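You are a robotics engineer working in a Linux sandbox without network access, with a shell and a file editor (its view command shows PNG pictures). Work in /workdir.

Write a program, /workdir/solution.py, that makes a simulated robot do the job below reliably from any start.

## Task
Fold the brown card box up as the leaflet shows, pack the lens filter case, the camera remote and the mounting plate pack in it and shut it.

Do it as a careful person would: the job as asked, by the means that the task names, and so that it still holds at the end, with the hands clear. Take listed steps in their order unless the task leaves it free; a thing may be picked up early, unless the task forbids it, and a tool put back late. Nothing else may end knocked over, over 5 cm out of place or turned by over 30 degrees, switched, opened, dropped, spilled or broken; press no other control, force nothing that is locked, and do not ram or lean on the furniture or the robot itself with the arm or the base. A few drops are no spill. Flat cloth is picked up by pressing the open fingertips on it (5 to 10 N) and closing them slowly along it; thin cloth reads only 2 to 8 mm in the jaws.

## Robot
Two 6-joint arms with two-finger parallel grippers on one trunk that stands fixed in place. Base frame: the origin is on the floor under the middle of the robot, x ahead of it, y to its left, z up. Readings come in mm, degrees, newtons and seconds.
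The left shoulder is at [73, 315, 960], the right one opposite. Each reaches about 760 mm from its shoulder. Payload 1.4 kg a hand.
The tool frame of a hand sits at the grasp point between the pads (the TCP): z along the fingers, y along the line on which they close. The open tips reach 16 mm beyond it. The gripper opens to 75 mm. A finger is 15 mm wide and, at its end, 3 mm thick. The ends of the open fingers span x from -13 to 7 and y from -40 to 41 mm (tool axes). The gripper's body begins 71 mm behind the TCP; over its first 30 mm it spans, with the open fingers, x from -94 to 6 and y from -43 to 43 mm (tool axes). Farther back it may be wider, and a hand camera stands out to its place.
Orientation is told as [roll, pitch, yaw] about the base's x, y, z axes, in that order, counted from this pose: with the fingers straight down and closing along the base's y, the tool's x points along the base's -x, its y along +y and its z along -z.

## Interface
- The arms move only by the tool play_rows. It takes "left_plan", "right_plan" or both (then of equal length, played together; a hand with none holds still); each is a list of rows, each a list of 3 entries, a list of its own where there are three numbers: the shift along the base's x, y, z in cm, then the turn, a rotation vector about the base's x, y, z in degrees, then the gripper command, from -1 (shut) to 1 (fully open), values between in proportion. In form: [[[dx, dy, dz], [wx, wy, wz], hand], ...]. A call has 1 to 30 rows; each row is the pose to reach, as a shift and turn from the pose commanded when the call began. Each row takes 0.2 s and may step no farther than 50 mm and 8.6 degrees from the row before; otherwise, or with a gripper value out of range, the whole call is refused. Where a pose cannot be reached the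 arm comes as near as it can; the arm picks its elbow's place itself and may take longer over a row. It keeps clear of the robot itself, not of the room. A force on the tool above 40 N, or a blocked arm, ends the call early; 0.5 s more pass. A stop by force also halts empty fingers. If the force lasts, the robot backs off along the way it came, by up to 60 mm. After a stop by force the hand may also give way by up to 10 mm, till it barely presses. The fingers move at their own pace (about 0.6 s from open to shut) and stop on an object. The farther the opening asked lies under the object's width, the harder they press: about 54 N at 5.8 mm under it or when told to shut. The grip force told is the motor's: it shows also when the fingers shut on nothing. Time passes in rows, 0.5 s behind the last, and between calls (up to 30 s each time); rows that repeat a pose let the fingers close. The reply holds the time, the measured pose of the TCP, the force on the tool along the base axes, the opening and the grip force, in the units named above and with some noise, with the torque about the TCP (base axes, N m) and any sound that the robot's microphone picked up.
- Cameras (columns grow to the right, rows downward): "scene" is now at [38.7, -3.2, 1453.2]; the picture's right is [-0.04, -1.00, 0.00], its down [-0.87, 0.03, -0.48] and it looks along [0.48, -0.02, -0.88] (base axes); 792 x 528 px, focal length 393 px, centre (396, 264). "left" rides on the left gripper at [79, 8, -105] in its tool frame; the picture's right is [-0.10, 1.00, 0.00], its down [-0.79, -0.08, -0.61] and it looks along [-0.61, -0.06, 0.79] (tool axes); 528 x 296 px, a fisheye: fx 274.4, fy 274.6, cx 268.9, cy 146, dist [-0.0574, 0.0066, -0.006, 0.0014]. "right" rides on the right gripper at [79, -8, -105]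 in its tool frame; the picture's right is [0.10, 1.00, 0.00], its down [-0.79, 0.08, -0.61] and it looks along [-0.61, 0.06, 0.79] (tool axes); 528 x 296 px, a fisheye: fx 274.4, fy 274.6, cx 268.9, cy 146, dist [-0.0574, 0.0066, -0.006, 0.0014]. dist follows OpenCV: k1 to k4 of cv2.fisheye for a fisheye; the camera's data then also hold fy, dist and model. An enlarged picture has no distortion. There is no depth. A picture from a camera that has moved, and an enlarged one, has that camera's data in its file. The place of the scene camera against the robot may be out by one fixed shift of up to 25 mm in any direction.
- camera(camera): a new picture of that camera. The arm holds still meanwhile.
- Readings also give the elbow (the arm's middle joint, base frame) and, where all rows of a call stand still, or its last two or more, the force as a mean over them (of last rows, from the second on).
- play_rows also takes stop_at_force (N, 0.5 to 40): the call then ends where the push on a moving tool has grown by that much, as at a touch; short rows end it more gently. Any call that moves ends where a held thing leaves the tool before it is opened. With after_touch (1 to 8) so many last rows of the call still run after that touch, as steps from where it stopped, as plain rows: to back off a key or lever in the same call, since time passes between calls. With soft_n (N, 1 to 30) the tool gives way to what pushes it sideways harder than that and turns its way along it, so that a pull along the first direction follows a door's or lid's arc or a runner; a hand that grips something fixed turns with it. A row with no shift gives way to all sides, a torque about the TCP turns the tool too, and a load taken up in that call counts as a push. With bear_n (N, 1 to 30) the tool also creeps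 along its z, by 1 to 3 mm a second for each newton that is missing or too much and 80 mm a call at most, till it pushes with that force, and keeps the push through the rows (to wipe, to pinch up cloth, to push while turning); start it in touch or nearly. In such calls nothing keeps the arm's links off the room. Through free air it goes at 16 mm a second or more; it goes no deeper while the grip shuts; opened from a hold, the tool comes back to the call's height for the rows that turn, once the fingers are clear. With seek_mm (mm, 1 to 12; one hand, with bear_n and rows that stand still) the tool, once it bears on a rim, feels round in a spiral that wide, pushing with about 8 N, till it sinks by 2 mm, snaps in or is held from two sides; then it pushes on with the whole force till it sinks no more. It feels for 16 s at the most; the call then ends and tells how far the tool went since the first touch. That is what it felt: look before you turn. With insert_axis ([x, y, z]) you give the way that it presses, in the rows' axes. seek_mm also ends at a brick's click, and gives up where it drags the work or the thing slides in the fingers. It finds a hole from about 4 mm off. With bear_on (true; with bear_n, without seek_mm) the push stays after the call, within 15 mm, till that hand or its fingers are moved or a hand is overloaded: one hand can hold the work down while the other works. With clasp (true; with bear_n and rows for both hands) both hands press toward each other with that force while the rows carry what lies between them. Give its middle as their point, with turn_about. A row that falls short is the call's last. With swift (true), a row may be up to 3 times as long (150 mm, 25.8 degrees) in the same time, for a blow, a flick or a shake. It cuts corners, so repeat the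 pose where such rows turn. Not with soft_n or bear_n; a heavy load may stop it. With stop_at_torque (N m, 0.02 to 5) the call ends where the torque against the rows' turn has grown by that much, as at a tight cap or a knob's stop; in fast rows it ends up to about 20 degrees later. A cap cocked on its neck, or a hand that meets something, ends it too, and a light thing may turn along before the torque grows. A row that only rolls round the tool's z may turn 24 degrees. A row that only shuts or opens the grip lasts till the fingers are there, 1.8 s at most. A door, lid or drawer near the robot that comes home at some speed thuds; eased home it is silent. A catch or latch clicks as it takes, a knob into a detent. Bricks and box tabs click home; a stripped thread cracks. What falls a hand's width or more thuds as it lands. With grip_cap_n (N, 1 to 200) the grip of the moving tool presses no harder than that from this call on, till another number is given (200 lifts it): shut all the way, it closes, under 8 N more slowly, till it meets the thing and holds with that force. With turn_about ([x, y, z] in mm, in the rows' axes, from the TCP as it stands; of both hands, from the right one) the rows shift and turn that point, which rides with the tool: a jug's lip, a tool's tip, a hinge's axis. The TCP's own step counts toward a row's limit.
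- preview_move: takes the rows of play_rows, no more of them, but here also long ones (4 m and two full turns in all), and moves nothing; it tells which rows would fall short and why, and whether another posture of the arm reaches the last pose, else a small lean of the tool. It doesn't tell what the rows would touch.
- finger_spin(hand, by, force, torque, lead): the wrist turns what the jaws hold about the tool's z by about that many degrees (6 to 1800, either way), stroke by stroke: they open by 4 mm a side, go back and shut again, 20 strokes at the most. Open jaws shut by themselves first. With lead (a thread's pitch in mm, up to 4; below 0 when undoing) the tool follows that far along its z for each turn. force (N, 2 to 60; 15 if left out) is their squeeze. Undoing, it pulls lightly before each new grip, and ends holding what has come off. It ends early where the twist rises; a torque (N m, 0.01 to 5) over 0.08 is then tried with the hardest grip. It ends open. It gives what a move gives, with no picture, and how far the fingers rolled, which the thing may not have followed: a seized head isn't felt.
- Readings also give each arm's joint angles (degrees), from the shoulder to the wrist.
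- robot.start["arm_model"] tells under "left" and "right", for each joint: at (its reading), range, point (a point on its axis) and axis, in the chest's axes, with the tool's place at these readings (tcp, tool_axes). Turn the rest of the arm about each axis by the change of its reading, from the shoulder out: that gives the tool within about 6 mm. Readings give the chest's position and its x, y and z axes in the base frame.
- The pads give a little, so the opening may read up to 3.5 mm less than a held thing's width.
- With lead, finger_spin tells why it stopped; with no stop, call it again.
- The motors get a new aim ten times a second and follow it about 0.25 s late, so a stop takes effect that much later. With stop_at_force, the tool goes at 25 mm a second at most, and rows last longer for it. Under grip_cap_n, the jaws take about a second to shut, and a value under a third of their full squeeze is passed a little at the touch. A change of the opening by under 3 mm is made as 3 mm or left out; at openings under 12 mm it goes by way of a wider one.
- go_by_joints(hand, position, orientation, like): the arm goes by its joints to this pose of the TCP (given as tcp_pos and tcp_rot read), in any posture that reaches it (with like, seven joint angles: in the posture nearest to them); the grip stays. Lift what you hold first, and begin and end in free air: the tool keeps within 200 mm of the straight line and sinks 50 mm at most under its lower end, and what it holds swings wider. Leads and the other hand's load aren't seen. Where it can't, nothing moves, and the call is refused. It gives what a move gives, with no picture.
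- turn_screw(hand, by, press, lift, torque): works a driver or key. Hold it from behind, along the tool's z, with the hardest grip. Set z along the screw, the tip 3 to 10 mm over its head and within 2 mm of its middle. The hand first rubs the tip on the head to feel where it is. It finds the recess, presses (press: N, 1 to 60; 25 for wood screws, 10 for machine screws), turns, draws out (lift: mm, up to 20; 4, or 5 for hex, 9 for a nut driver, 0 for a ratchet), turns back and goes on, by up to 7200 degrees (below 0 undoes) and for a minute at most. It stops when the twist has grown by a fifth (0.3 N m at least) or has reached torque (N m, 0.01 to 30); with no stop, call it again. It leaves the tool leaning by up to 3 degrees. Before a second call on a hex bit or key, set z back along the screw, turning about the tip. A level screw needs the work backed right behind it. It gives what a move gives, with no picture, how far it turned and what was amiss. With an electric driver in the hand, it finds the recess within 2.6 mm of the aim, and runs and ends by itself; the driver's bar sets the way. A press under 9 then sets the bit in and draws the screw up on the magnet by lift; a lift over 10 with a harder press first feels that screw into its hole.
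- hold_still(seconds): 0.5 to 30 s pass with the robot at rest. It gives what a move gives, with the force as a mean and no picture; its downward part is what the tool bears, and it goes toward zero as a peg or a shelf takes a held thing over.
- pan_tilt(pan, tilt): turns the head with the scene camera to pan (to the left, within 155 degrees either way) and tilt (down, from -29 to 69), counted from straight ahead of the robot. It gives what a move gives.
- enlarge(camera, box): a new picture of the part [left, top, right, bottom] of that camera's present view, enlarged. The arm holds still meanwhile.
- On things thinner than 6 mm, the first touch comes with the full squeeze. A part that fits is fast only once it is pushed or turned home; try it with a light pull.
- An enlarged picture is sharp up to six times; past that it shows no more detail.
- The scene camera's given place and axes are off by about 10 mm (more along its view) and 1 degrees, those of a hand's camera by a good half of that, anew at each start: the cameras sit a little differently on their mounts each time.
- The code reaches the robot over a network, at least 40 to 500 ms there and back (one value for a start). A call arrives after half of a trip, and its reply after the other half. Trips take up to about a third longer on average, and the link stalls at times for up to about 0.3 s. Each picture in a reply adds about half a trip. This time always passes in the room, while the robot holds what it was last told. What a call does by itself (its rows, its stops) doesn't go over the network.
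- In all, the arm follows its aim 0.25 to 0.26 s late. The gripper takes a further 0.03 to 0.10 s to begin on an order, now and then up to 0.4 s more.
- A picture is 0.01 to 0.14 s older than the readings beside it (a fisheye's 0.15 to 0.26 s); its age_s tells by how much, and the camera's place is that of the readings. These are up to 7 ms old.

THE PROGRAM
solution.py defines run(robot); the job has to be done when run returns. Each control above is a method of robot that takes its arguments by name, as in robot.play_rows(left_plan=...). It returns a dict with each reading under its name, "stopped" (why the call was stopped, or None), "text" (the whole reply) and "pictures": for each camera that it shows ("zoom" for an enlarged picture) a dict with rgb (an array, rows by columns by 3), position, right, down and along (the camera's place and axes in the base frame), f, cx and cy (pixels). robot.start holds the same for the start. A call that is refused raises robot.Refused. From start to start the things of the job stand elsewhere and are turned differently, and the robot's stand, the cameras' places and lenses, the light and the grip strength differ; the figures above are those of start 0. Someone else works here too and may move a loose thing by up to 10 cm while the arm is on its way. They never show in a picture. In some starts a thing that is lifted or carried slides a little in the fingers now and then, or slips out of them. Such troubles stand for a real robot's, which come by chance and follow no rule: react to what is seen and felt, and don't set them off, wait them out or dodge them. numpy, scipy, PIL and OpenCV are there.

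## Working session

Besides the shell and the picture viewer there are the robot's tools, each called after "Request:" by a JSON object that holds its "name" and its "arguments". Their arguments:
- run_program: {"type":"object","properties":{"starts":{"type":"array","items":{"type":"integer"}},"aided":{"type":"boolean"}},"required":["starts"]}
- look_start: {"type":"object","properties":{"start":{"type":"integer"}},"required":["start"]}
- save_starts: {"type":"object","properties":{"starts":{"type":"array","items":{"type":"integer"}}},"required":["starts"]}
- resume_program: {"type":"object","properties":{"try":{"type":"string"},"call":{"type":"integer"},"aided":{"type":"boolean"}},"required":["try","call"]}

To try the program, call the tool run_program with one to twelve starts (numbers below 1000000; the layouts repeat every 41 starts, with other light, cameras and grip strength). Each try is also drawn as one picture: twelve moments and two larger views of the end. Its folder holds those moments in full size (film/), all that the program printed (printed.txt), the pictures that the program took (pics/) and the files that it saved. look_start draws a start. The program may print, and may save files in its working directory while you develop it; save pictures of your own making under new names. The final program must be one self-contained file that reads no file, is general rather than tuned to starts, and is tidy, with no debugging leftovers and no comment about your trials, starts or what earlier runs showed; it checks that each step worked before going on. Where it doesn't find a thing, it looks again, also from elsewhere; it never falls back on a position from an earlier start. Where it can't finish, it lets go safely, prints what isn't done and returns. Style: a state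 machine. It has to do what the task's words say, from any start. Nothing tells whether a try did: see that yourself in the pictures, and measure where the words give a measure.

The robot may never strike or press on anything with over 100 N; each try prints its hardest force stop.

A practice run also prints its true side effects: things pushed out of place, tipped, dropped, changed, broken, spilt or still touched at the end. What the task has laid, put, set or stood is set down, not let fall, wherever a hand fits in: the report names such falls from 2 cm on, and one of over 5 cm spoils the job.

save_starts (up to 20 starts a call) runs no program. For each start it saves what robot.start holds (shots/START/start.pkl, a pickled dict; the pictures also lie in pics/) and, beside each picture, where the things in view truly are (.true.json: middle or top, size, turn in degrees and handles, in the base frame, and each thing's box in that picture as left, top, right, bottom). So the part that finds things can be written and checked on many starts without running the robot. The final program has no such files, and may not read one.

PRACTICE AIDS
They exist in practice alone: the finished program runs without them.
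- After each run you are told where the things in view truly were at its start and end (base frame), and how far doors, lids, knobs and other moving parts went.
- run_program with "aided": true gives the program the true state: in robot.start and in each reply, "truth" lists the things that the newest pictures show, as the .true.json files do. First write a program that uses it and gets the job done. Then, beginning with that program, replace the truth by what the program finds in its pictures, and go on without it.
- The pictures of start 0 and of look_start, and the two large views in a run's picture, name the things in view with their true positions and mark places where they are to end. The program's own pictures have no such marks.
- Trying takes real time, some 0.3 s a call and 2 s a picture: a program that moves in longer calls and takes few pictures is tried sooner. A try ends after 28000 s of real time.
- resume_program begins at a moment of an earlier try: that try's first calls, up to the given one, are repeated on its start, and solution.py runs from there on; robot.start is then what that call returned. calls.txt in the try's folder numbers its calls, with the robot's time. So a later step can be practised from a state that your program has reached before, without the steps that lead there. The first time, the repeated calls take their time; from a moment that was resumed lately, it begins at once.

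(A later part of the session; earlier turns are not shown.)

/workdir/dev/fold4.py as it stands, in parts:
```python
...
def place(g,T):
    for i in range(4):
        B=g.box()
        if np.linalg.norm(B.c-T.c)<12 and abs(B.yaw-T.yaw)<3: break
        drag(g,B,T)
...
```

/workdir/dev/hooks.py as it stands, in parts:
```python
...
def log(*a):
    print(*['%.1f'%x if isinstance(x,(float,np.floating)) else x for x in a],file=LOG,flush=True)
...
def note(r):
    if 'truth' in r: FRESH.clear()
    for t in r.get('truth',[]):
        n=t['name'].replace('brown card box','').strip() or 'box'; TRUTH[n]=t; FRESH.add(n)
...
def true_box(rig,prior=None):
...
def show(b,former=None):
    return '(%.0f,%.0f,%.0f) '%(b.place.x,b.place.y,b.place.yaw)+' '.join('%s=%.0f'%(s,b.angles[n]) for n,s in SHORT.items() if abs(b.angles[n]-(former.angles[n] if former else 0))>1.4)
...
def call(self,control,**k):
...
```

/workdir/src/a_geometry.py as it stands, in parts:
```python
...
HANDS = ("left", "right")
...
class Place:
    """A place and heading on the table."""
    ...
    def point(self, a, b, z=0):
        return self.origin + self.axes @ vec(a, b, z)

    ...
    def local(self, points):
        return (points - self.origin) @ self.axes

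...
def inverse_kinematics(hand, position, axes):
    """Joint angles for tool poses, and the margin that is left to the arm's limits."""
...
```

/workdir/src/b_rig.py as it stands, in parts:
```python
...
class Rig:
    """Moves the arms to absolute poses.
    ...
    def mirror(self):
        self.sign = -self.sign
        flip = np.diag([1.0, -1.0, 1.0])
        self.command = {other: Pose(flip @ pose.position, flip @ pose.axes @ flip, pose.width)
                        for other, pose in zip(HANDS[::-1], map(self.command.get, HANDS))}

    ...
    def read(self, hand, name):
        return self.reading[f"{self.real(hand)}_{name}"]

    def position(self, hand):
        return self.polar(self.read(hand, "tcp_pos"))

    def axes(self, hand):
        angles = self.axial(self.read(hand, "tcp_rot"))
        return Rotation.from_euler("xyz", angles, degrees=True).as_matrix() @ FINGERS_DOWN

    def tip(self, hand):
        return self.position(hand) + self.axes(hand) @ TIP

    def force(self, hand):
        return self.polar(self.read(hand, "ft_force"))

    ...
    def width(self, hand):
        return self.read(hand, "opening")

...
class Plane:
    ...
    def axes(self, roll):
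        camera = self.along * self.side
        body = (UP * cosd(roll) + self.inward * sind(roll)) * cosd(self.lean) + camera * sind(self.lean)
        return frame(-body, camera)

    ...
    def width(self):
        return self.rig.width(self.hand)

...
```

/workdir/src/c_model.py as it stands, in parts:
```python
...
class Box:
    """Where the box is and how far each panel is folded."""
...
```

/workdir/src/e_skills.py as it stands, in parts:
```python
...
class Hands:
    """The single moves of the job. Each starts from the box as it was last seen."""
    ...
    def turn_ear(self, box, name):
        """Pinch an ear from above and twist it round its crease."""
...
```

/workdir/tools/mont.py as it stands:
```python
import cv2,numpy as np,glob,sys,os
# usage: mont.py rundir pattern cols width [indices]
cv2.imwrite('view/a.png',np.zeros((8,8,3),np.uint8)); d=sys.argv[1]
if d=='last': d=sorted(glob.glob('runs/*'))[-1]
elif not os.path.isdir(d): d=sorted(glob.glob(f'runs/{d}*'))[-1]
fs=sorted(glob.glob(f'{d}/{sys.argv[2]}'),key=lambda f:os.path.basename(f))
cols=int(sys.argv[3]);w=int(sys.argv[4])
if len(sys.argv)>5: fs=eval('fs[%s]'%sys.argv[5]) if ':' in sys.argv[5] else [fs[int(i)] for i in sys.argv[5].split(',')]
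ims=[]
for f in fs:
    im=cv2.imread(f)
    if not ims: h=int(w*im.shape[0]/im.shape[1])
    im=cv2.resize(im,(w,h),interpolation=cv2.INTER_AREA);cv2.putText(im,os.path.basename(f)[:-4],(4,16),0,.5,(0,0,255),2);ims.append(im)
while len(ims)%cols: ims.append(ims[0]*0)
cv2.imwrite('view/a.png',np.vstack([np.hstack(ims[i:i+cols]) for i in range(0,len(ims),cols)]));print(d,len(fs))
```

Request:
{"name": "run_program", "arguments": {"starts": [0,5,6,8], "aided": true}}

```text
start 0: the program ran to its end; ended at 399 s after 220 calls; force stops 0; side effects: none; picture: runs/072_start0/film.png
truly, at the start (base frame, mm): brown card box middle [519.0, 156.0, 741.0], turned -172.0 degrees; lens filter case middle [445.0, 439.0, 748.0], turned -167.0 degrees; brown card box inside top [519.0, 154.0, 743.0], turned -172.0 degrees; camera remote middle [647.0, 448.0, 748.0], turned 176.0 degrees; mounting plate pack middle [424.0, -384.0, 748.0], turned 142.0 degrees; brown card box right back ear middle [416.0, 22.0, 741.0], turned to 0.0 degrees (shut 90.0, open 0.0); brown card box right side middle [399.0, 139.0, 741.0], turned to -0.0 degrees (shut 90.0, open 0.0); brown card box right lid wing middle [444.0, -98.0, 741.0], turned to 0.0 degrees (shut 90.0, open 0.0); brown card box back wall middle [536.0, 36.0, 741.0], turned to -0.0 degrees (shut 90.0, open 0.0); brown card box right front ear middle [382.0, 255.0, 741.0], turned to -0.0 degrees (shut 90.0, open 0.0); brown card box lid middle [552.0, -79.0, 741.0], turned to 0.0 degrees (shut 90.0, open 0.0); brown card box lid flap middle [568.0, -189.0, 741.0], turned to 0.0 degrees (shut 90.0, open 0.0); brown card box inner wall middle [492.0, 341.0, 741.0], turned to -0.0 degrees (shut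 90.0, open 0.0); brown card box front wall middle [501.0, 276.0, 741.0], turned to -0.0 degrees (shut 90.0, open 0.0); brown card box wall top middle [497.0, 309.0, 741.0], turned to -0.0 degrees (shut 90.0, open 0.0); brown card box left back ear middle [655.0, 57.0, 741.0], turned to 0.0 degrees (shut 90.0, open 0.0)
truly, at the end (base frame, mm): brown card box middle [430.0, 145.0, 742.0], turned -168.0 degrees; lens filter case middle [445.0, 439.0, 748.0], turned -167.0 degrees; brown card box inside top [430.0, 144.0, 743.0], turned -168.0 degrees; camera remote middle [647.0, 448.0, 748.0], turned 176.0 degrees; mounting plate pack middle [424.0, -384.0, 748.0], turned 142.0 degrees; brown card box inner wall middle [391.0, 328.0, 742.0], turned to 0.0 degrees (shut 90.0, open 0.0); brown card box wall top middle [398.0, 296.0, 742.0], turned to 0.0 degrees (shut 90.0, open 0.0); brown card box right front ear middle [344.0, 219.0, 777.0], turned to 85.3 degrees (shut 90.0, open 0.0); brown card box front wall middle [405.0, 264.0, 742.0], turned to 0.0 degrees (shut 90.0, open 0.0); brown card box left front ear middle [482.0, 247.0, 778.0], turned to 89.6 degrees (shut 90.0, open 0.0); brown card box right side middle [334.0, 125.0, 771.0], turned to 77.7 degrees (shut 90.0, open 0.0)
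truly, parts that move: brown card box right back ear turns from 90 (shut) to 0 (open) degrees: 0 at the start, -2.6 to 4.8 on the way, 4.1 at the end; brown card box right side turns from 90 (shut) to 0 (open) degrees: -0 at the start, -0 to 136.3 on the way, 77.7 at the end; brown card box right lid wing turns from 90 (shut) to 0 (open) degrees: 0 at the start, 0 to 0.5 on the way, 0.4 at the end; brown card box back wall turns from 90 (shut) to 0 (open) degrees: -0 at the start, -5 to 1.6 on the way, -0 at the end; brown card box right front ear turns from 90 (shut) to 0 (open) degrees: -0 at the start, -2.5 to 147.7 on the way, 85.3 at the end; brown card box lid turns from 90 (shut) to 0 (open) degrees: 0 at the start, 0 to 3.7 on the way, 0 at the end; brown card box lid flap turns from 90 (shut) to 0 (open) degrees: 0 at the start, 0 to 0.3 on the way, 0.3 at the end; brown card box inner wall turns from 90 (shut) to 0 (open) degrees: -0 at the start, -0 to -0 on the way, 0 at the end
Stopped: an ear does not stay in. Not done: turn the ears in; roll the front wall in; fold the lid's wings and flap; raise the back wall; pack the things; shut the box.

start 5: the program ran to its end; ended at 404 s after 252 calls; force stops 0; side effects: none; picture: runs/072_start5/film.png
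truly, at the start (base frame, mm): brown card box middle [410.0, 126.0, 741.0], turned 149.0 degrees; lens filter case middle [436.0, 457.0, 748.0], turned -75.0 degrees; brown card box inside top [409.0, 124.0, 743.0], turned 149.0 degrees; camera remote middle [343.0, 431.0, 748.0], turned -5.0 degrees; mounting plate pack middle [397.0, -493.0, 748.0], turned 132.0 degrees; brown card box lid middle [289.0, -78.0, 741.0], turned to 0.0 degrees (shut 90.0, open 0.0); brown card box right lid wing middle [193.0, -26.0, 741.0], turned to 0.0 degrees (shut 90.0, open 0.0); brown card box back wall middle [348.0, 21.0, 741.0], turned to -0.0 degrees (shut 90.0, open 0.0); brown card box right back ear middle [246.0, 86.0, 741.0], turned to 0.0 degrees (shut 90.0, open 0.0); brown card box left lid wing middle [382.0, -138.0, 741.0], turned to 0.0 degrees (shut 90.0, open 0.0); brown card box lid flap middle [233.0, -174.0, 741.0], turned to 0.0 degrees (shut 90.0, open 0.0); brown card box left back ear middle [454.0, -37.0, 741.0], turned to 0.0 degrees (shut 90.0, open 0.0); brown card box right side middle [306.0, 188.0, 741.0], turned to 0.0 degrees (shut 90.0, open 0.0); brown card box right front ear middle [366.0, 289.0, 741.0], turned to -0.0 degrees (shut 90.0, open 0.0); brown card box left side middle [514.0, 64.0, 741.0], turned to -0.0 degrees (shut 90.0, open 0.0); brown card box front wall middle [472.0, 230.0, 741.0], turned to -0.0 degrees (shut 90.0, open 0.0)
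truly, at the end (base frame, mm): brown card box middle [398.0, 189.0, 746.0], turned -151.0 degrees; lens filter case middle [436.0, 457.0, 748.0], turned -75.0 degrees; brown card box inside top [399.0, 187.0, 748.0], turned -151.0 degrees; camera remote middle [343.0, 431.0, 748.0], turned -5.0 degrees; mounting plate pack middle [397.0, -493.0, 748.0], turned 132.0 degrees; brown card box inner wall middle [308.0, 351.0, 757.0], turned to -0.1 degrees (shut 90.0, open 0.0); brown card box wall top middle [324.0, 323.0, 755.0], turned to 0.0 degrees (shut 90.0, open 0.0); brown card box front wall middle [340.0, 295.0, 753.0], turned to 0.7 degrees (shut 90.0, open 0.0); brown card box left front ear middle [420.0, 300.0, 788.0], turned to 88.0 degrees (shut 90.0, open 0.0); brown card box right front ear middle [296.0, 232.0, 786.0], turned to 87.1 degrees (shut 90.0, open 0.0); brown card box left side middle [487.0, 236.0, 775.0], turned to 71.5 degrees (shut 90.0, open 0.0); brown card box right side middle [314.0, 140.0, 776.0], turned to 78.7 degrees (shut 90.0, open 0.0)
truly, parts that move: brown card box lid turns from 90 (shut) to 0 (open) degrees: 0 at the start, 0 to 0.7 on the way, 0.3 at the end; brown card box right lid wing turns from 90 (shut) to 0 (open) degrees: 0 at the start, 0 to 0.4 on the way, 0.4 at the end; brown card box back wall turns from 90 (shut) to 0 (open) degrees: -0 at the start, -1 to 6.2 on the way, 2.5 at the end; brown card box right back ear turns from 90 (shut) to 0 (open) degrees: 0 at the start, -2.8 to 160.1 on the way, 95.3 at the end; brown card box left lid wing turns from 90 (shut) to 0 (open) degrees: 0 at the start, 0 to 0.4 on the way, 0.3 at the end; brown card box lid flap turns from 90 (shut) to 0 (open) degrees: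 0 at the start, 0 to 0.1 on the way, 0.1 at the end; brown card box left back ear turns from 90 (shut) to 0 (open) degrees: 0 at the start, -3.1 to 147.7 on the way, 87.1 at the end; brown card box right side turns from 90 (shut) to 0 (open) degrees: 0 at the start, 0 to 136.5 on the way, 78.7 at the end
Stopped: an ear does not stay in. Not done: turn the ears in; roll the front wall in; fold the lid's wings and flap; raise the back wall; pack the things; shut the box.

start 6: the program ran to its end; ended at 511 s after 285 calls; force stops 2, the hardest at 40 N; side effects: none; picture: runs/072_start6/film.png
truly, at the start (base frame, mm): brown card box middle [336.0, 125.0, 741.0], turned 177.0 degrees; lens filter case middle [558.0, 462.0, 748.0], turned -160.0 degrees; brown card box inside top [336.0, 124.0, 743.0], turned 177.0 degrees; camera remote middle [575.0, 281.0, 748.0], turned -9.0 degrees; mounting plate pack middle [239.0, -440.0, 748.0], turned 27.0 degrees; brown card box back wall middle [330.0, 4.0, 741.0], turned to -0.0 degrees (shut 90.0, open 0.0); brown card box lid middle [324.0, -112.0, 741.0], turned to 0.0 degrees (shut 90.0, open 0.0); brown card box right lid wing middle [213.0, -110.0, 741.0], turned to 0.0 degrees (shut 90.0, open 0.0); brown card box right back ear middle [209.0, 14.0, 741.0], turned to 0.0 degrees (shut 90.0, open 0.0); brown card box wall top middle [344.0, 279.0, 741.0], turned to -0.0 degrees (shut 90.0, open 0.0); brown card box inner wall middle [345.0, 312.0, 741.0], turned to -0.0 degrees (shut 90.0, open 0.0); brown card box front wall middle [342.0, 246.0, 741.0], turned to -0.0 degrees (shut 90.0, open 0.0); brown card box right front ear middle [221.0, 249.0, 741.0], turned to -0.0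 degrees (shut 90.0, open 0.0); brown card box left lid wing middle [433.0, -121.0, 741.0], turned to 0.0 degrees (shut 90.0, open 0.0); brown card box lid flap middle [318.0, -223.0, 741.0], turned to 0.0 degrees (shut 90.0, open 0.0); brown card box left back ear middle [451.0, 2.0, 741.0], turned to 0.0 degrees (shut 90.0, open 0.0)
truly, at the end (base frame, mm): brown card box middle [375.0, 145.0, 742.0], turned -167.0 degrees; lens filter case middle [558.0, 462.0, 748.0], turned -160.0 degrees; brown card box inside top [376.0, 144.0, 743.0], turned -167.0 degrees; camera remote middle [575.0, 281.0, 748.0], turned -9.0 degrees; mounting plate pack middle [239.0, -440.0, 748.0], turned 27.0 degrees; brown card box inner wall middle [334.0, 327.0, 742.0], turned to -0.1 degrees (shut 90.0, open 0.0); brown card box wall top middle [342.0, 296.0, 742.0], turned to -0.0 degrees (shut 90.0, open 0.0); brown card box right front ear middle [288.0, 217.0, 777.0], turned to 87.7 degrees (shut 90.0, open 0.0); brown card box front wall middle [349.0, 264.0, 742.0], turned to 0.3 degrees (shut 90.0, open 0.0); brown card box left front ear middle [427.0, 248.0, 779.0], turned to 88.7 degrees (shut 90.0, open 0.0); brown card box right side middle [280.0, 124.0, 770.0], turned to 76.9 degrees (shut 90.0, open 0.0); brown card box lid flap middle [452.0, -195.0, 742.0], turned to 0.1 degrees (shut 90.0, open 0.0); brown card box right lid wing middle [321.0, -114.0, 742.0], turned to 0.2 degrees (shut 90.0, open 0.0)
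truly, parts that move: brown card box back wall turns from 90 (shut) to 0 (open) degrees: -0 at the start, -0.9 to 2.1 on the way, -0.1 at the end; brown card box lid turns from 90 (shut) to 0 (open) degrees: 0 at the start, 0 to 0.7 on the way, 0.1 at the end; brown card box right lid wing turns from 90 (shut) to 0 (open) degrees: 0 at the start, 0 to 0.2 on the way, 0.2 at the end; brown card box right back ear turns from 90 (shut) to 0 (open) degrees: 0 at the start, 0 to 87.8 on the way, 53.7 at the end; brown card box wall top turns from 90 (shut) to 0 (open) degrees: -0 at the start, -0 to 0.2 on the way, -0 at the end; brown card box inner wall turns from 90 (shut) to 0 (open) degrees: -0 at the start, -0.1 to -0 on the way, -0.1 at the end; brown card box front wall turns from 90 (shut) to 0 (open) degrees: -0 at the start, -0 to 0.5 on the way, 0.3 at the end; brown card box right front ear turns from 90 (shut) to 0 (open) degrees: -0 at the start, -0 to 150 on the way, 87.7 at the end
Stopped: an ear does not stay in. Not done: turn the ears in; roll the front wall in; fold the lid's wings and flap; raise the back wall; pack the things; shut the box.

start 8: the program ran to its end; ended at 490 s after 266 calls; force stops 0; side effects: none; picture: runs/072_start8/film.png
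truly, at the start (base frame, mm): brown card box middle [361.0, -64.0, 741.0], turned 15.0 degrees; lens filter case middle [334.0, 415.0, 748.0], turned -42.0 degrees; brown card box inside top [361.0, -63.0, 743.0], turned 15.0 degrees; camera remote middle [454.0, 312.0, 748.0], turned 98.0 degrees; mounting plate pack middle [373.0, -547.0, 748.0], turned -151.0 degrees; brown card box lid middle [301.0, 165.0, 741.0], turned to 0.0 degrees (shut 90.0, open 0.0); brown card box right lid wing middle [406.0, 197.0, 741.0], turned to 0.0 degrees (shut 90.0, open 0.0); brown card box left side middle [244.0, -95.0, 741.0], turned to 0.0 degrees (shut 90.0, open 0.0); brown card box front wall middle [392.0, -182.0, 741.0], turned to -0.0 degrees (shut 90.0, open 0.0); brown card box lid flap middle [272.0, 273.0, 741.0], turned to 0.0 degrees (shut 90.0, open 0.0); brown card box left front ear middle [274.0, -209.0, 741.0], turned to -0.0 degrees (shut 90.0, open 0.0); brown card box back wall middle [330.0, 53.0, 741.0], turned to -0.0 degrees (shut 90.0, open 0.0); brown card box wall top middle [401.0, -213.0, 741.0], turned to -0.0 degrees (shut 90.0, open 0.0); brown card box right back ear middle [448.0, 80.0, 741.0], turned to 0.0 degrees (shut 90.0, open 0.0); brown card box left back ear middle [214.0, 19.0, 741.0], turned to 0.0 degrees (shut 90.0, open 0.0); brown card box left lid wing middle [193.0, 141.0, 741.0], turned to 0.0 degrees (shut 90.0, open 0.0)
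truly, at the end (base frame, mm): brown card box middle [398.0, -133.0, 742.0], turned -7.0 degrees; lens filter case middle [334.0, 415.0, 748.0], turned -42.0 degrees; brown card box inside top [398.0, -131.0, 743.0], turned -7.0 degrees; camera remote middle [440.0, 415.0, 748.0], turned 93.0 degrees; mounting plate pack middle [373.0, -547.0, 748.0], turned -151.0 degrees; brown card box inner wall middle [376.0, -318.0, 742.0], turned to -0.0 degrees (shut 90.0, open 0.0); brown card box wall top middle [380.0, -286.0, 742.0], turned to 0.1 degrees (shut 90.0, open 0.0); brown card box left front ear middle [318.0, -213.0, 777.0], turned to 89.3 degrees (shut 90.0, open 0.0); brown card box front wall middle [383.0, -254.0, 741.0], turned to 0.0 degrees (shut 90.0, open 0.0); brown card box right front ear middle [460.0, -231.0, 779.0], turned to 86.0 degrees (shut 90.0, open 0.0); brown card box lid flap middle [439.0, 213.0, 742.0], turned to 0.2 degrees (shut 90.0, open 0.0); brown card box left side middle [300.0, -121.0, 770.0], turned to 75.9 degrees (shut 90.0, open 0.0); brown card box left lid wing middle [317.0, 119.0, 742.0], turned to 0.4 degrees (shut 90.0, open 0.0)
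truly, parts that move: brown card box lid turns from 90 (shut) to 0 (open) degrees: 0 at the start, 0 to 0.8 on the way, 0 at the end; brown card box right lid wing turns from 90 (shut) to 0 (open) degrees: 0 at the start, 0 to 0.2 on the way, 0.2 at the end; brown card box left side turns from 90 (shut) to 0 (open) degrees: 0 at the start, 0 to 134.4 on the way, 75.9 at the end; brown card box front wall turns from 90 (shut) to 0 (open) degrees: -0 at the start, -0.1 to 0.6 on the way, 0 at the end; brown card box lid flap turns from 90 (shut) to 0 (open) degrees: 0 at the start, 0 to 0.2 on the way, 0.2 at the end; brown card box left front ear turns from 90 (shut) to 0 (open) degrees: -0 at the start, -0.2 to 152.6 on the way, 89.3 at the end; brown card box back wall turns from 90 (shut) to 0 (open) degrees: -0 at the start, -0.7 to 2.2 on the way, -0.1 at the end; brown card box wall top turns from 90 (shut) to 0 (open) degrees: -0 at the start, -0 to 0.4 on the way, 0.1 at the end
Stopped: an ear does not stay in. Not done: turn the ears in; roll the front wall in; fold the lid's wings and flap; raise the back wall; pack the things; shut the box.
```

```bash
cd /workdir; for s in 0 5 6 8; do echo "=== $s"; cat runs/072_start$s/log.txt | cut -c1-190 | grep -v "^tips\|lens filter case \[\|camera remote \[\|pack \["; done
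```

```text
=== 0
survey (519,156,8)  edge 343.1
    24 (519,156,8) 
25 drag (519,156,8) (525,140,10)
    36 (527,142,10) 
36 pry near left 343.1 [55 -1 -30 c16]
    52 (528,143,10) n=11
52 pry near left 343.1 [55 -1 -30 c16]
    70 (529,143,10) n=21
70 fold_over near left (410,140,10) -> True [55 -1 -20 c15]
    81 (419,146,13) n=80
81 pry far left 343.1 [-55 -1 0 c25]
    100 (410,141,15) f=14
  ! 109 go fold_over left hand out of reach, row 14 (row 14: joint 4 at its end (1 is at the shoulder); short by 26.0 mm and 0.0 degrees)
100 fold_over far left (410,140,10) -> True [-55 -1 0 c12]
    111 (419,133,13) f=80 ff=-1
114 turn_ear near front ear
122 turn_ear far front ear
130 turn_ear far back ear
138 turn_ear near back ear
    158 (413,138,15) nf=85 ff=90 ?far back ear ?near back ear
161 turn_ear far back ear
169 turn_ear near back ear
    189 (430,146,12) f=74 ?far back ear ?near back ear
192 turn_ear far back ear
200 turn_ear near back ear
    220 (430,145,12) n=78 ?far back ear ?near back ear
end 220
=== 5
survey (410,126,-31)  edge 132.2
  ! 10 touch survey right hand out of reach, row 2 (row 2: the arm would meet the robot's body; short by 20.0 mm and 0.0 degrees)
  ! 11 touch survey right hand out of reach, row 1 (row 1: the arm would meet the robot's body; short by 6.0 mm and 0.0 degrees)
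    24 (410,126,-31) 
25 drag (410,126,-31) (395,140,10)
    38 (388,131,-4) 
38 drag (388,131,-4) (395,140,10)
    51 (381,139,5) 
51 drag (381,139,5) (395,140,10)
    61 (386,139,6) 
61 pry near left 132.2 [0 1 10 c11]
    79 (387,139,6) n=11
79 pry near left 132.2 [0 1 10 c11]
    95 (390,139,6) n=20
95 fold_over near left (390,140,10) -> True [55 -1 -20 c15]
    106 (395,140,10) n=80
106 carry (370,140,10) [-35 -1 10 c12]
    114 (379,142,10) 
114 pry far left 132.2 [-55 -1 -10 c20]
    132 (376,142,10) f=14
132 fold_over far left (390,140,10) -> True [-55 -1 0 c11]
    143 (394,142,10) f=79
146 turn_ear near front ear
154 turn_ear far front ear
162 turn_ear far back ear
  ! 171 turn_ear g the left forearm leant on something, up to 17 N
  ! 171 turn_ear g stopped (right hand): the arm was blocked (hand on something outside)
170 turn_ear near back ear
    190 (405,144,8) nf=88 ff=88 ?far back ear ?near back ear
193 turn_ear far back ear
  ! 202 turn_ear g the left forearm leant on something, up to 9 N
201 turn_ear near back ear
    221 (403,144,8) f=73 ?far back ear ?near back ear
224 turn_ear far back ear
  ! 233 turn_ear g the left forearm leant on something, up to 13 N
  ! 233 turn_ear g stopped (right hand): the arm was blocked (hand on something outside)
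232 turn_ear near back ear
    252 (398,189,29) f=72 tilt 3 ?far back ear ?near back ear
end 252
=== 6
survey (336,125,-3)  edge 169.9
    24 (336,125,-3) 
25 drag (336,125,-3) (370,140,10)
    38 (365,138,2) 
38 drag (365,138,2) (370,140,10)
    51 (359,136,4) 
51 drag (359,136,4) (370,140,10)
    64 (364,138,6) 
64 pry far left 169.9 [-55 -1 -10 c20]
    82 (362,137,7) f=12
82 pry far left 169.9 [-55 -1 -10 c19]
    100 (363,138,6) f=21
100 fold_over far left (370,140,10) -> True [-28 -1 0 c11]
    111 (365,139,10) f=81
111 carry (395,140,10) [35 -1 -30 c281]
    119 (389,139,9) f=78
  ! 130 go pry stopped in row 1 (left hand): the force on the tool passed its limit at 40 N (the readings are from after the stop)
119 pry near left 169.9 [0 1 10 c10]
    138 (391,140,9) n=12
138 pry near left 169.9 [0 1 10 c10]
    155 (391,140,9) n=20
  ! 160 go pinch stopped in row 3 (left hand): the force on the tool passed its limit at 40 N (the readings are from after the stop)
155 fold_over near left (390,140,10) -> False [55 -1 -20 c15]
    163 (401,137,7) n=22
163 fold_over near left (390,140,10) -> True [55 -1 -20 c15]
    174 (387,144,11) n=78
177 turn_ear near front ear
185 turn_ear far front ear
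193 turn_ear far back ear
  ! 202 turn_ear g the left forearm leant on something, up to 8 N
  ! 205 turn_ear g left hand out of reach, row 2 (row 2: the arm would meet the other arm; short by 12.0 mm and 0.0 degrees)
  ! 206 turn_ear g left hand out of reach, row 1 (row 1: the arm would meet the other arm; short by 18.0 mm and 8.0 degrees)
201 turn_ear near back ear
    221 (375,145,13) n=74 f=80 nf=88 ff=89 ?far back ear ?near back ear
224 turn_ear far back ear
  REFUSED go_by_joints it found no way there; nothing moved
  ! 233 travel turn_ear left hand out of reach, row 9 (row 9: the arm would meet the other arm; short by 5.0 mm and 2.0 degrees)
  ! 234 turn_ear g left hand out of reach, row 1 (row 1: the arm would meet the other arm; short by 14.0 mm and 6.0 degrees)
  ! 235 turn_ear g left hand out of reach, row 1 (row 1: the arm would meet the other arm; short by 24.0 mm and 6.0 degrees)
  ! 236 turn_ear g left hand out of reach, row 2 (row 2: the arm would meet the other arm; short by 20.0 mm and 6.0 degrees)
  ! 237 turn_ear g left hand out of reach, row 1 (row 1: the arm would meet the other arm; short by 30.0 mm and 5.0 degrees)
232 turn_ear near back ear
    252 (375,145,13) n=77 f=73 ?far back ear ?near back ear
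255 turn_ear far back ear
  REFUSED go_by_joints it found no way there; nothing moved
  ! 264 travel turn_ear left hand out of reach, row 9 (row 9: the arm would meet the other arm; short by 7.0 mm and 3.0 degrees)
  ! 264 travel turn_ear the left forearm leant on something, up to 4 N
  ! 265 turn_ear g left hand out of reach, row 1 (row 1: the arm would meet the other arm; short by 15.0 mm and 6.0 degrees)
  ! 266 turn_ear g left hand out of reach, row 1 (row 1: the arm would meet the other arm; short by 23.0 mm and 6.0 degrees)
  ! 267 turn_ear g left hand out of reach, row 2 (row 2: the arm would meet the other arm; short by 18.0 mm and 6.0 degrees)
  ! 268 turn_ear g left hand out of reach, row 1 (row 1: the arm would meet the other arm; short by 29.0 mm and 5.0 degrees)
263 turn_ear near back ear
    283 (375,145,13)  ?far back ear ?near back ear
end 283
=== 8
survey (361,64,-15)  edge 144.7
  ! 10 touch survey left hand out of reach, row 2 (row 2: the arm would meet the robot's body; short by 17.0 mm and 0.0 degrees)
  ! 11 touch survey left hand out of reach, row 1 (row 1: the arm would meet the robot's body; short by 7.0 mm and 0.0 degrees)
    24 (361,64,-15) 
29 pick camera remote -> True
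31 put camera remote 30 -> True
    39 (361,64,-15) 
40 drag (361,64,-15) (370,140,10)
    53 (370,122,-0) 
53 drag (370,122,-0) (370,140,10)
    66 (370,136,7) 
66 pry far left 144.7 [-55 -1 -10 c20]
    81 (370,136,7) f=13
81 pry far left 144.7 [-55 -1 -10 c20]
    95 (370,137,7) f=22
95 fold_over far left (370,140,10) -> True [-28 -1 0 c11]
    106 (366,143,8) f=80
106 carry (395,140,10) [35 -1 -30 c293]
    114 (390,140,8) 
114 pry near left 144.7 [0 1 10 c10]
    129 (397,140,7) n=8
129 pry near left 144.7 [0 1 10 c10]
    146 (398,140,7) n=19
146 fold_over near left (390,140,10) -> True [55 -1 -20 c15]
    157 (389,134,8) n=78
160 turn_ear near front ear
168 turn_ear far front ear
176 turn_ear far back ear
  ! 185 turn_ear g the right forearm leant on something, up to 21 N
  ! 185 turn_ear g stopped (right hand): the arm was blocked (forearm on the other arm)
  ! 189 turn_ear g right hand out of reach, row 18 (row 18: joint 6 at its end (1 is at the shoulder); short by 6.0 mm and 9.0 degrees)
184 turn_ear near back ear
    204 (398,135,7) n=76 nf=89 ff=86 ?far back ear ?near back ear
207 turn_ear far back ear
  ! 216 turn_ear g the right forearm leant on something, up to 21 N
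  ! 216 turn_ear g stopped (right hand): the arm was blocked (forearm on the other arm)
  ! 220 turn_ear g right hand out of reach, row 17 (row 17: joint 6 at its end (1 is at the shoulder); short by 3.0 mm and 4.0 degrees)
215 turn_ear near back ear
    235 (398,134,7) f=73 ?far back ear ?near back ear
238 turn_ear far back ear
  ! 247 turn_ear g the right forearm leant on something, up to 14 N
  ! 247 turn_ear g stopped (right hand): the arm was blocked (forearm on the other arm)
  ! 251 turn_ear g right hand out of reach, row 18 (row 18: joint 6 at its end (1 is at the shoulder); short by 4.0 mm and 5.0 degrees)
246 turn_ear near back ear
    266 (398,133,7) f=71 ?far back ear ?near back ear
end 266
```

```bash
cd /workdir; cat dev/t_shut.py | head -40; grep -n "def ear" -A42 dev/fold7.py | tail -62 | cut -c1-200; grep -n "joint angles\|like" dev/*.py | cut -c1-200 | head
```

```text
def snap(rig,P,w):
    p=SC[0]; d=P-p['position']; z=d@p['along']; u,v=p['cx']+p['f']*d@p['right']/z,p['cy']+p['f']*d@p['down']/z; h=w/2*p['f']/z
    rig.call('enlarge',camera='scene',box=[int(u-h),int(v-h*2/3),int(u+h),int(v+h*2/3)])
SC=[]
def run(robot):
    note(robot.start); rig=Rig(robot); H=Hands(rig); SC.append(rig.call('camera',camera='scene')['pictures']['scene'])
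    B=true_box(rig); log(show(B)); mv=Rig.move
    def move(self,*a,**k):
        r=mv(self,*a,**k)
        snap(rig,B.place.point(0,0,60),420); b=true_box(rig)
        log(NCALL[0],sys._getframe(2).f_lineno,*[x for h in HANDS for x in(h[0],B.place.local(rig.tip(h))[1:],rig.width(h),rig.force(h)[1:])],show(b,B))
        return r
    Rig.move=move
    H.shut_lid(B); Rig.move=mv; rig.park(); snap(rig,B.place.point(0,0,60),420); log(show(true_box(rig)))
67:def ear(g,h,sa,sb,peak=135,wait=5):
68-    B=g.box(); nm=('left' if sa>0 else 'right'); th=g.T[nm+' side']['now']; nm+=(' front ear' if sb>0 else ' back ear')
69-    e=B.V(sa*cosd(th),0,sind(th)); n=B.V(-sa*sind(th),0,cosd(th)); o=B.P(sa*91.6,sb*88.4,1.5); d0=B.V(0,sb,0)
70-    def pose(psi,up,cam,w=None,P=0):
71-        d=d0*cosd(psi)+n*sind(psi); return aim(h,o+e*up+d*35,frame(-e*cosd(cam[1])+d*sind(cam[1]),d*cam[0]),w,F=-UP*P)
72-    p0=g.T[nm]['now'] if nm in g.T else 0
73-    best=max((min(15,reach(h,[pose(p,u,cam)[:2] for p,u in((p0,95),(p0,35),(peak/2,35),(peak,35),(75,100))])[0])-abs(cam[1])*.3,cam) for cam in[(c,b) for c in(1,-1) for b in(0,10,-10,20,-20)]); cam
74-    g.joints(h,pose(p0,95,cam))
75-    g.move(**{h:[pose(p0,75,cam,36)]},hold=1)
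76-    g.move(**{h:[pose(p0,37,cam,36)]},hold=1)
77-    g.move(**{h:[pose(p0,37,cam,0)]},hold=1,grip_cap_n=200)
78-    def st(t):
79-        if t=='free': log(g.n,t,B.of(g.pt(h)),'w',g.w(h),'F',B.M.T@g.F(h),'Tz %.2f'%g.Tq(h)[2],g.tb(),g.angles())
80-    st('grip')
81-    g.move(**{h:[pose(p,37,cam,0,2) for p in np.linspace(p0,peak,19)[1:]]},turn=8.4,hold=1); st('peak')
82-    if wait: g.call('hold_still',seconds=wait)
83-    r=(peak-14)*.64
84-    g.move(**{h:[pose(p,37,cam,0,0) for p in np.linspace(peak,r,8)[1:]]},turn=8.4); st('back')
85-    g.move(**{h:[(None,None,grip(24)),pose(r,100,cam,24)]}); st('free')
86-
87-def carry(g,h,sa,T,b=0):
88-    B=g.box(); th=g.T[('left' if sa>0 else 'right')+' side']['now']
89-    def pose(X,up,v,w=None):
90-        e=X.V(sa*cosd(th),0,sind(th)); d=X.V(0,1,0)
91-        return aim(h,X.P(sa*91.6,b,1.5)+e*up,frame(-e*cosd(v[1])+d*sind(v[1]),d*v[0]),w)
92-    best=max((min(15,reach(h,[pose(X,u,v)[:2] for X in(B,T) for u in(35,100)])[0])-abs(v[1])*.3,v) for v in[(c,b) for c in(1,-1) for b in(0,15,-15,30,-30)]); v=best[1]; log('carry',best)
93-    g.joints(h,pose(B,100,v)); g.move(**{h:[pose(B,75,v,36),pose(B,37,v,36)]},hold=1); g.move(**{h:[pose(B,37,v,0)]},hold=1,grip_cap_n=200)
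94-    g.move(**{h:[pose(Box(B.c+(T.c-B.c)*f,B.yaw+(T.yaw-B.yaw)*f),37,v,0) for f in np.linspace(0,1,7)[1:]]},step=20,turn=5,hold=1)
95-    g.move(**{h:[(None,None,grip(30)),pose(T,100,v,30)]}); log('carried',g.tb(),g.angles())
96-def park(g,*hs):
97-    for h in hs or PARK:
98-        if np.linalg.norm(g.pos(h)-PARK[h][0])>30: g.joints(h,PARK[h])
99-def look(g,w=450):
100-    park(g); g.call('camera',camera='scene'); g.zoom(g.box().c,w); log('look',g.tb(),g.angles())
101:def ear(g,h,sa,sb,peak=135,wait=5):
102-    B=g.box(); nm=('left' if sa>0 else 'right'); th=g.T[nm+' side']['now']; nm+=(' front ear' if sb>0 else ' back ear')
103-    o=B.P(sa*91.6,sb*88.4,1.5); d0=B.V(0,sb,0)
104-    def pose(psi,up,v,w=None,P=0,free=False):
105-        cam,beta,t=v; e=B.V(sa*cosd(t),0,sind(t)); d=d0*cosd(psi)+B.V(-sa*sind(t),0,cosd(t))*sind(psi)
106-        R=frame(-e*cosd(beta)+d*sind(beta),d*cam)
107-        if free: psi=psi if psi>40 else psi/3; d=d0*cosd(psi)+B.V(-sa*sind(th),0,cosd(th))*sind(psi); return aim(h,o+B.V(sa*cosd(th),0,sind(th))*45+e*(up-45)+d*40,R,w)
108-        return aim(h,o+e*up+d*40,R,w,F=-UP*P)
109-    p0=20
110-    best=max((min(15,reach(h,[pose(p,u,v,free=u>40)[:2] for p,u in((p0,85),(p0,35),(peak/2,35),(peak,35),(75,85))])[0])-abs(v[1])*.3-abs(v[2]-85)*.3,v) for v in[(c,b,t) for c in(1,-1) for b in(0,1
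111-    g.joints(h,pose(p0,85,v,free=True))
112-    g.move(**{h:[pose(p0,80,v,36,free=True)]},hold=1)
113-    g.move(**{h:[pose(p0,37,v,36,free=True)]},hold=1)
114-    g.move(**{h:[(None,None,-1),pose(p0,37,v,0)]},grip_cap_n=200)
115-    def st(t):
116-        if t=='free': log(g.n,t,B.of(g.pt(h)),'w',g.w(h),'F',B.M.T@g.F(h),'Tz %.2f'%g.Tq(h)[2],g.tb(),g.angles())
117-    st('grip')
118-    g.move(**{h:[pose(p,37,v,0,2) for p in np.linspace(p0,peak,19)[1:]]},turn=8.4,hold=1); st('peak')
119-    if wait: g.call('hold_still',seconds=wait)
120-    r=(peak-14)*.64
121-    g.move(**{h:[pose(p,37,v,0,0) for p in np.linspace(peak,r,8)[1:]]},turn=8.4); st('back')
122-    g.move(**{h:[(None,None,grip(28)),pose(r,85,v,28,free=True)]}); st('free')
dev/e1.py:9:    g.show('right'); print(g.last['right_joint angles'])
dev/e1.py:13:    g.show('right'); print(g.last['right_joint angles'])
dev/lib0.py:70:    """joint angles (right-arm sign convention) and the least margin to a limit"""
```

```bash
cd /workdir; cat > dev/snap.py <<'E'
SC=[]
def snap(rig,P,w):
    p=SC[0]; d=P*(1,rig.sign,1)-p['position']; z=d@p['along']; u,v=p['cx']+p['f']*d@p['right']/z,p['cy']+p['f']*d@p['down']/z; h=w/2*p['f']/z
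    rig.call('enlarge',camera='scene',box=[int(u-h),int(v-h*2/3),int(u+h),int(v+h*2/3)])
def begin(robot,mirror=False):
    note(robot.start); rig=Rig(robot)
    if mirror: rig.mirror()
    SC.append(rig.call('camera',camera='scene')['pictures']['scene']); return rig,Hands(rig)
def watch(rig,B,at,w,hands=HANDS,pics=True):
    def wrapit(name):
        f=getattr(Rig,name)
        def g(self,*a,**k):
            r=f(self,*a,**k)
            if pics: snap(rig,B.place.point(*at),w)
            log(NCALL[0],name,sys._getframe(2 if name=='move' and sys._getframe(1).f_code.co_name=='go' else 1).f_lineno,*[x for h in hands for x in(h[0],B.place.local(rig.tip(h)),rig.width(h),B.place.axes.T@rig.force(h),np.round(rig.read(h,'joint angles')).astype(int).tolist())],show(true_box(rig,B),B) if pics else '')
            return r
        setattr(Rig,name,g)
    wrapit('move'); wrapit('travel')
E
cat > dev/t_a.py <<'E'
def run(robot):
    rig,H=begin(robot)
    B=Box(Place(419,133,13),{'near':80,'far':80,'near front ear':85,'far front ear':88,'far back ear':88})
    log('j',*[np.round(rig.read(h,'joint angles')) for h in HANDS], *[inverse_kinematics(h,rig.position(h),rig.axes(h))[0] for h in HANDS])
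    watch(rig,B,(-40,-100,80),600,('left',))
    H.turn_ear(B,'near back ear')
E
tools/mk dev/snap.py dev/t_a.py
```

```text
(no output)
```

Request:
{"name": "resume_program", "arguments": {"try": "072_start0", "call": 138, "aided": true}}

```text
start 0: the program ran to its end; ended at 262 s after 16 calls; force stops 0; side effects: gear box lid is still touched; picture: runs/073_start0/film.png
truly, at the start (base frame, mm): brown card box middle [519.0, 156.0, 741.0], turned -172.0 degrees; lens filter case middle [445.0, 439.0, 748.0], turned -167.0 degrees; brown card box inside top [519.0, 154.0, 743.0], turned -172.0 degrees; camera remote middle [647.0, 448.0, 748.0], turned 176.0 degrees; mounting plate pack middle [424.0, -384.0, 748.0], turned 142.0 degrees; brown card box right back ear middle [416.0, 22.0, 741.0], turned to 0.0 degrees (shut 90.0, open 0.0); brown card box right side middle [399.0, 139.0, 741.0], turned to -0.0 degrees (shut 90.0, open 0.0); brown card box right lid wing middle [444.0, -98.0, 741.0], turned to 0.0 degrees (shut 90.0, open 0.0); brown card box back wall middle [536.0, 36.0, 741.0], turned to -0.0 degrees (shut 90.0, open 0.0); brown card box right front ear middle [382.0, 255.0, 741.0], turned to -0.0 degrees (shut 90.0, open 0.0); brown card box lid middle [552.0, -79.0, 741.0], turned to 0.0 degrees (shut 90.0, open 0.0); brown card box lid flap middle [568.0, -189.0, 741.0], turned to 0.0 degrees (shut 90.0, open 0.0); brown card box inner wall middle [492.0, 341.0, 741.0], turned to -0.0 degrees (shut 90.0, open 0.0); brown card box front wall middle [501.0, 276.0, 741.0], turned to -0.0 degrees (shut 90.0, open 0.0); brown card box wall top middle [497.0, 309.0, 741.0], turned to -0.0 degrees (shut 90.0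, open 0.0); brown card box left back ear middle [655.0, 57.0, 741.0], turned to 0.0 degrees (shut 90.0, open 0.0)
truly, at the end (base frame, mm): brown card box middle [413.0, 138.0, 742.0], turned -165.0 degrees; lens filter case middle [445.0, 439.0, 748.0], turned -167.0 degrees; brown card box inside top [413.0, 136.0, 743.0], turned -165.0 degrees; camera remote middle [647.0, 448.0, 748.0], turned 176.0 degrees; mounting plate pack middle [424.0, -384.0, 748.0], turned 142.0 degrees; brown card box lid flap middle [503.0, -199.0, 742.0], turned to 0.4 degrees (shut 90.0, open 0.0); brown card box lid middle [474.0, -92.0, 741.0], turned to 0.1 degrees (shut 90.0, open 0.0); brown card box right back ear middle [349.0, -1.0, 770.0], turned to -0.9 degrees (shut 90.0, open 0.0); brown card box right lid wing middle [369.0, -124.0, 742.0], turned to 0.5 degrees (shut 90.0, open 0.0); brown card box back wall middle [444.0, 20.0, 742.0], turned to -0.2 degrees (shut 90.0, open 0.0); brown card box right side middle [319.0, 113.0, 771.0], turned to 79.0 degrees (shut 90.0, open 0.0); brown card box left lid wing middle [582.0, -67.0, 742.0], turned to 0.4 degrees (shut 90.0, open 0.0); brown card box left back ear middle [502.0, 68.0, 776.0], turned to 86.1 degrees (shut 90.0, open 0.0); brown card box left side middle [506.0, 163.0, 771.0], turned to 80.0 degrees (shut 90.0, open 0.0); brown card box right front ear middle [324.0, 208.0, 776.0], turned to 85.4 degrees (shut 90.0, open 0.0); brown card box left front ear middle [456.0, 240.0, 776.0], turned to 89.8 degrees (shut 90.0, open 0.0)
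truly, parts that move: brown card box right back ear turns from 90 (shut) to 0 (open) degrees: 0 at the start, -2.6 to 0 on the way, -0.9 at the end; brown card box right side turns from 90 (shut) to 0 (open) degrees: -0 at the start, -0 to 136.3 on the way, 79 at the end; brown card box right lid wing turns from 90 (shut) to 0 (open) degrees: 0 at the start, 0 to 0.5 on the way, 0.5 at the end; brown card box back wall turns from 90 (shut) to 0 (open) degrees: -0 at the start, -5 to 1.6 on the way, -0.2 at the end; brown card box right front ear turns from 90 (shut) to 0 (open) degrees: -0 at the start, -2.5 to 147.7 on the way, 85.4 at the end; brown card box lid turns from 90 (shut) to 0 (open) degrees: 0 at the start, 0 to 3.7 on the way, 0.1 at the end; brown card box lid flap turns from 90 (shut) to 0 (open) degrees: 0 at the start, 0 to 0.4 on the way, 0.4 at the end; brown card box inner wall turns from 90 (shut) to 0 (open) degrees: -0 at the start, -0 to -0 on the way, -0 at the end
```

```bash
cd /workdir; tools/L; python tools/mont.py last 'pics/*zoom.png' 3 520 -7:
```

```text
runs/073_start0
j [28. 58.  0. 46. 68. 96. 43.] [14. 52.  0. 82. 47. 89. 91.] [-28.   58.5  46.1  68.4   5.7 -42.8] [14.2 52.  81.6 47.2  0.6 90.8]
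3 travel 819 l [ -84.4 -128.3   89.7] 28.1 [-1.4  0.1  0.3] [46, 52, 0, 60, 68, 90, -9] (408,138,14) ff=90 fb=86
5 move 820 l [ -91.1 -130.1   88.2] 36.3 [-0.3  0.1  2.8] [47, 52, 0, 60, 68, 89, -10] (408,138,14) ff=90 fb=86
7 move 821 l [ -88.5 -134.5   79.8] 36.3 [-3.3  5.1 14.6] [47, 52, 0, 63, 64, 89, -9] (408,138,14) ff=90 fb=86
9 move 822 l [ -72.3 -125.3   80.9] 0.0 [-2.9  6.1 12.9] [45, 53, 0, 60, 66, 90, -11] (408,138,14) ff=90 fb=86
11 move 823 l [-73.1 -48.8  31.8] 0.0 [-1.2  0.8 -0.3] [31, 35, 0, 105, 43, 89, 105] (413,138,15) fb=86
14 move 826 l [-49.8 -90.2  37.9] 0.0 [-0.3  1.9  0.2] [34, 51, 0, 75, 55, 89, 45] (413,138,15) ff=90 fb=86
16 move 827 l [-59.  -88.4  87.6] 28.1 [-1.8  3.5  0.1] [35, 46, 0, 72, 64, 88, 45] (413,138,15) ff=90 fb=86
1 turn_ear near back ear
runs/073_start0 7
```

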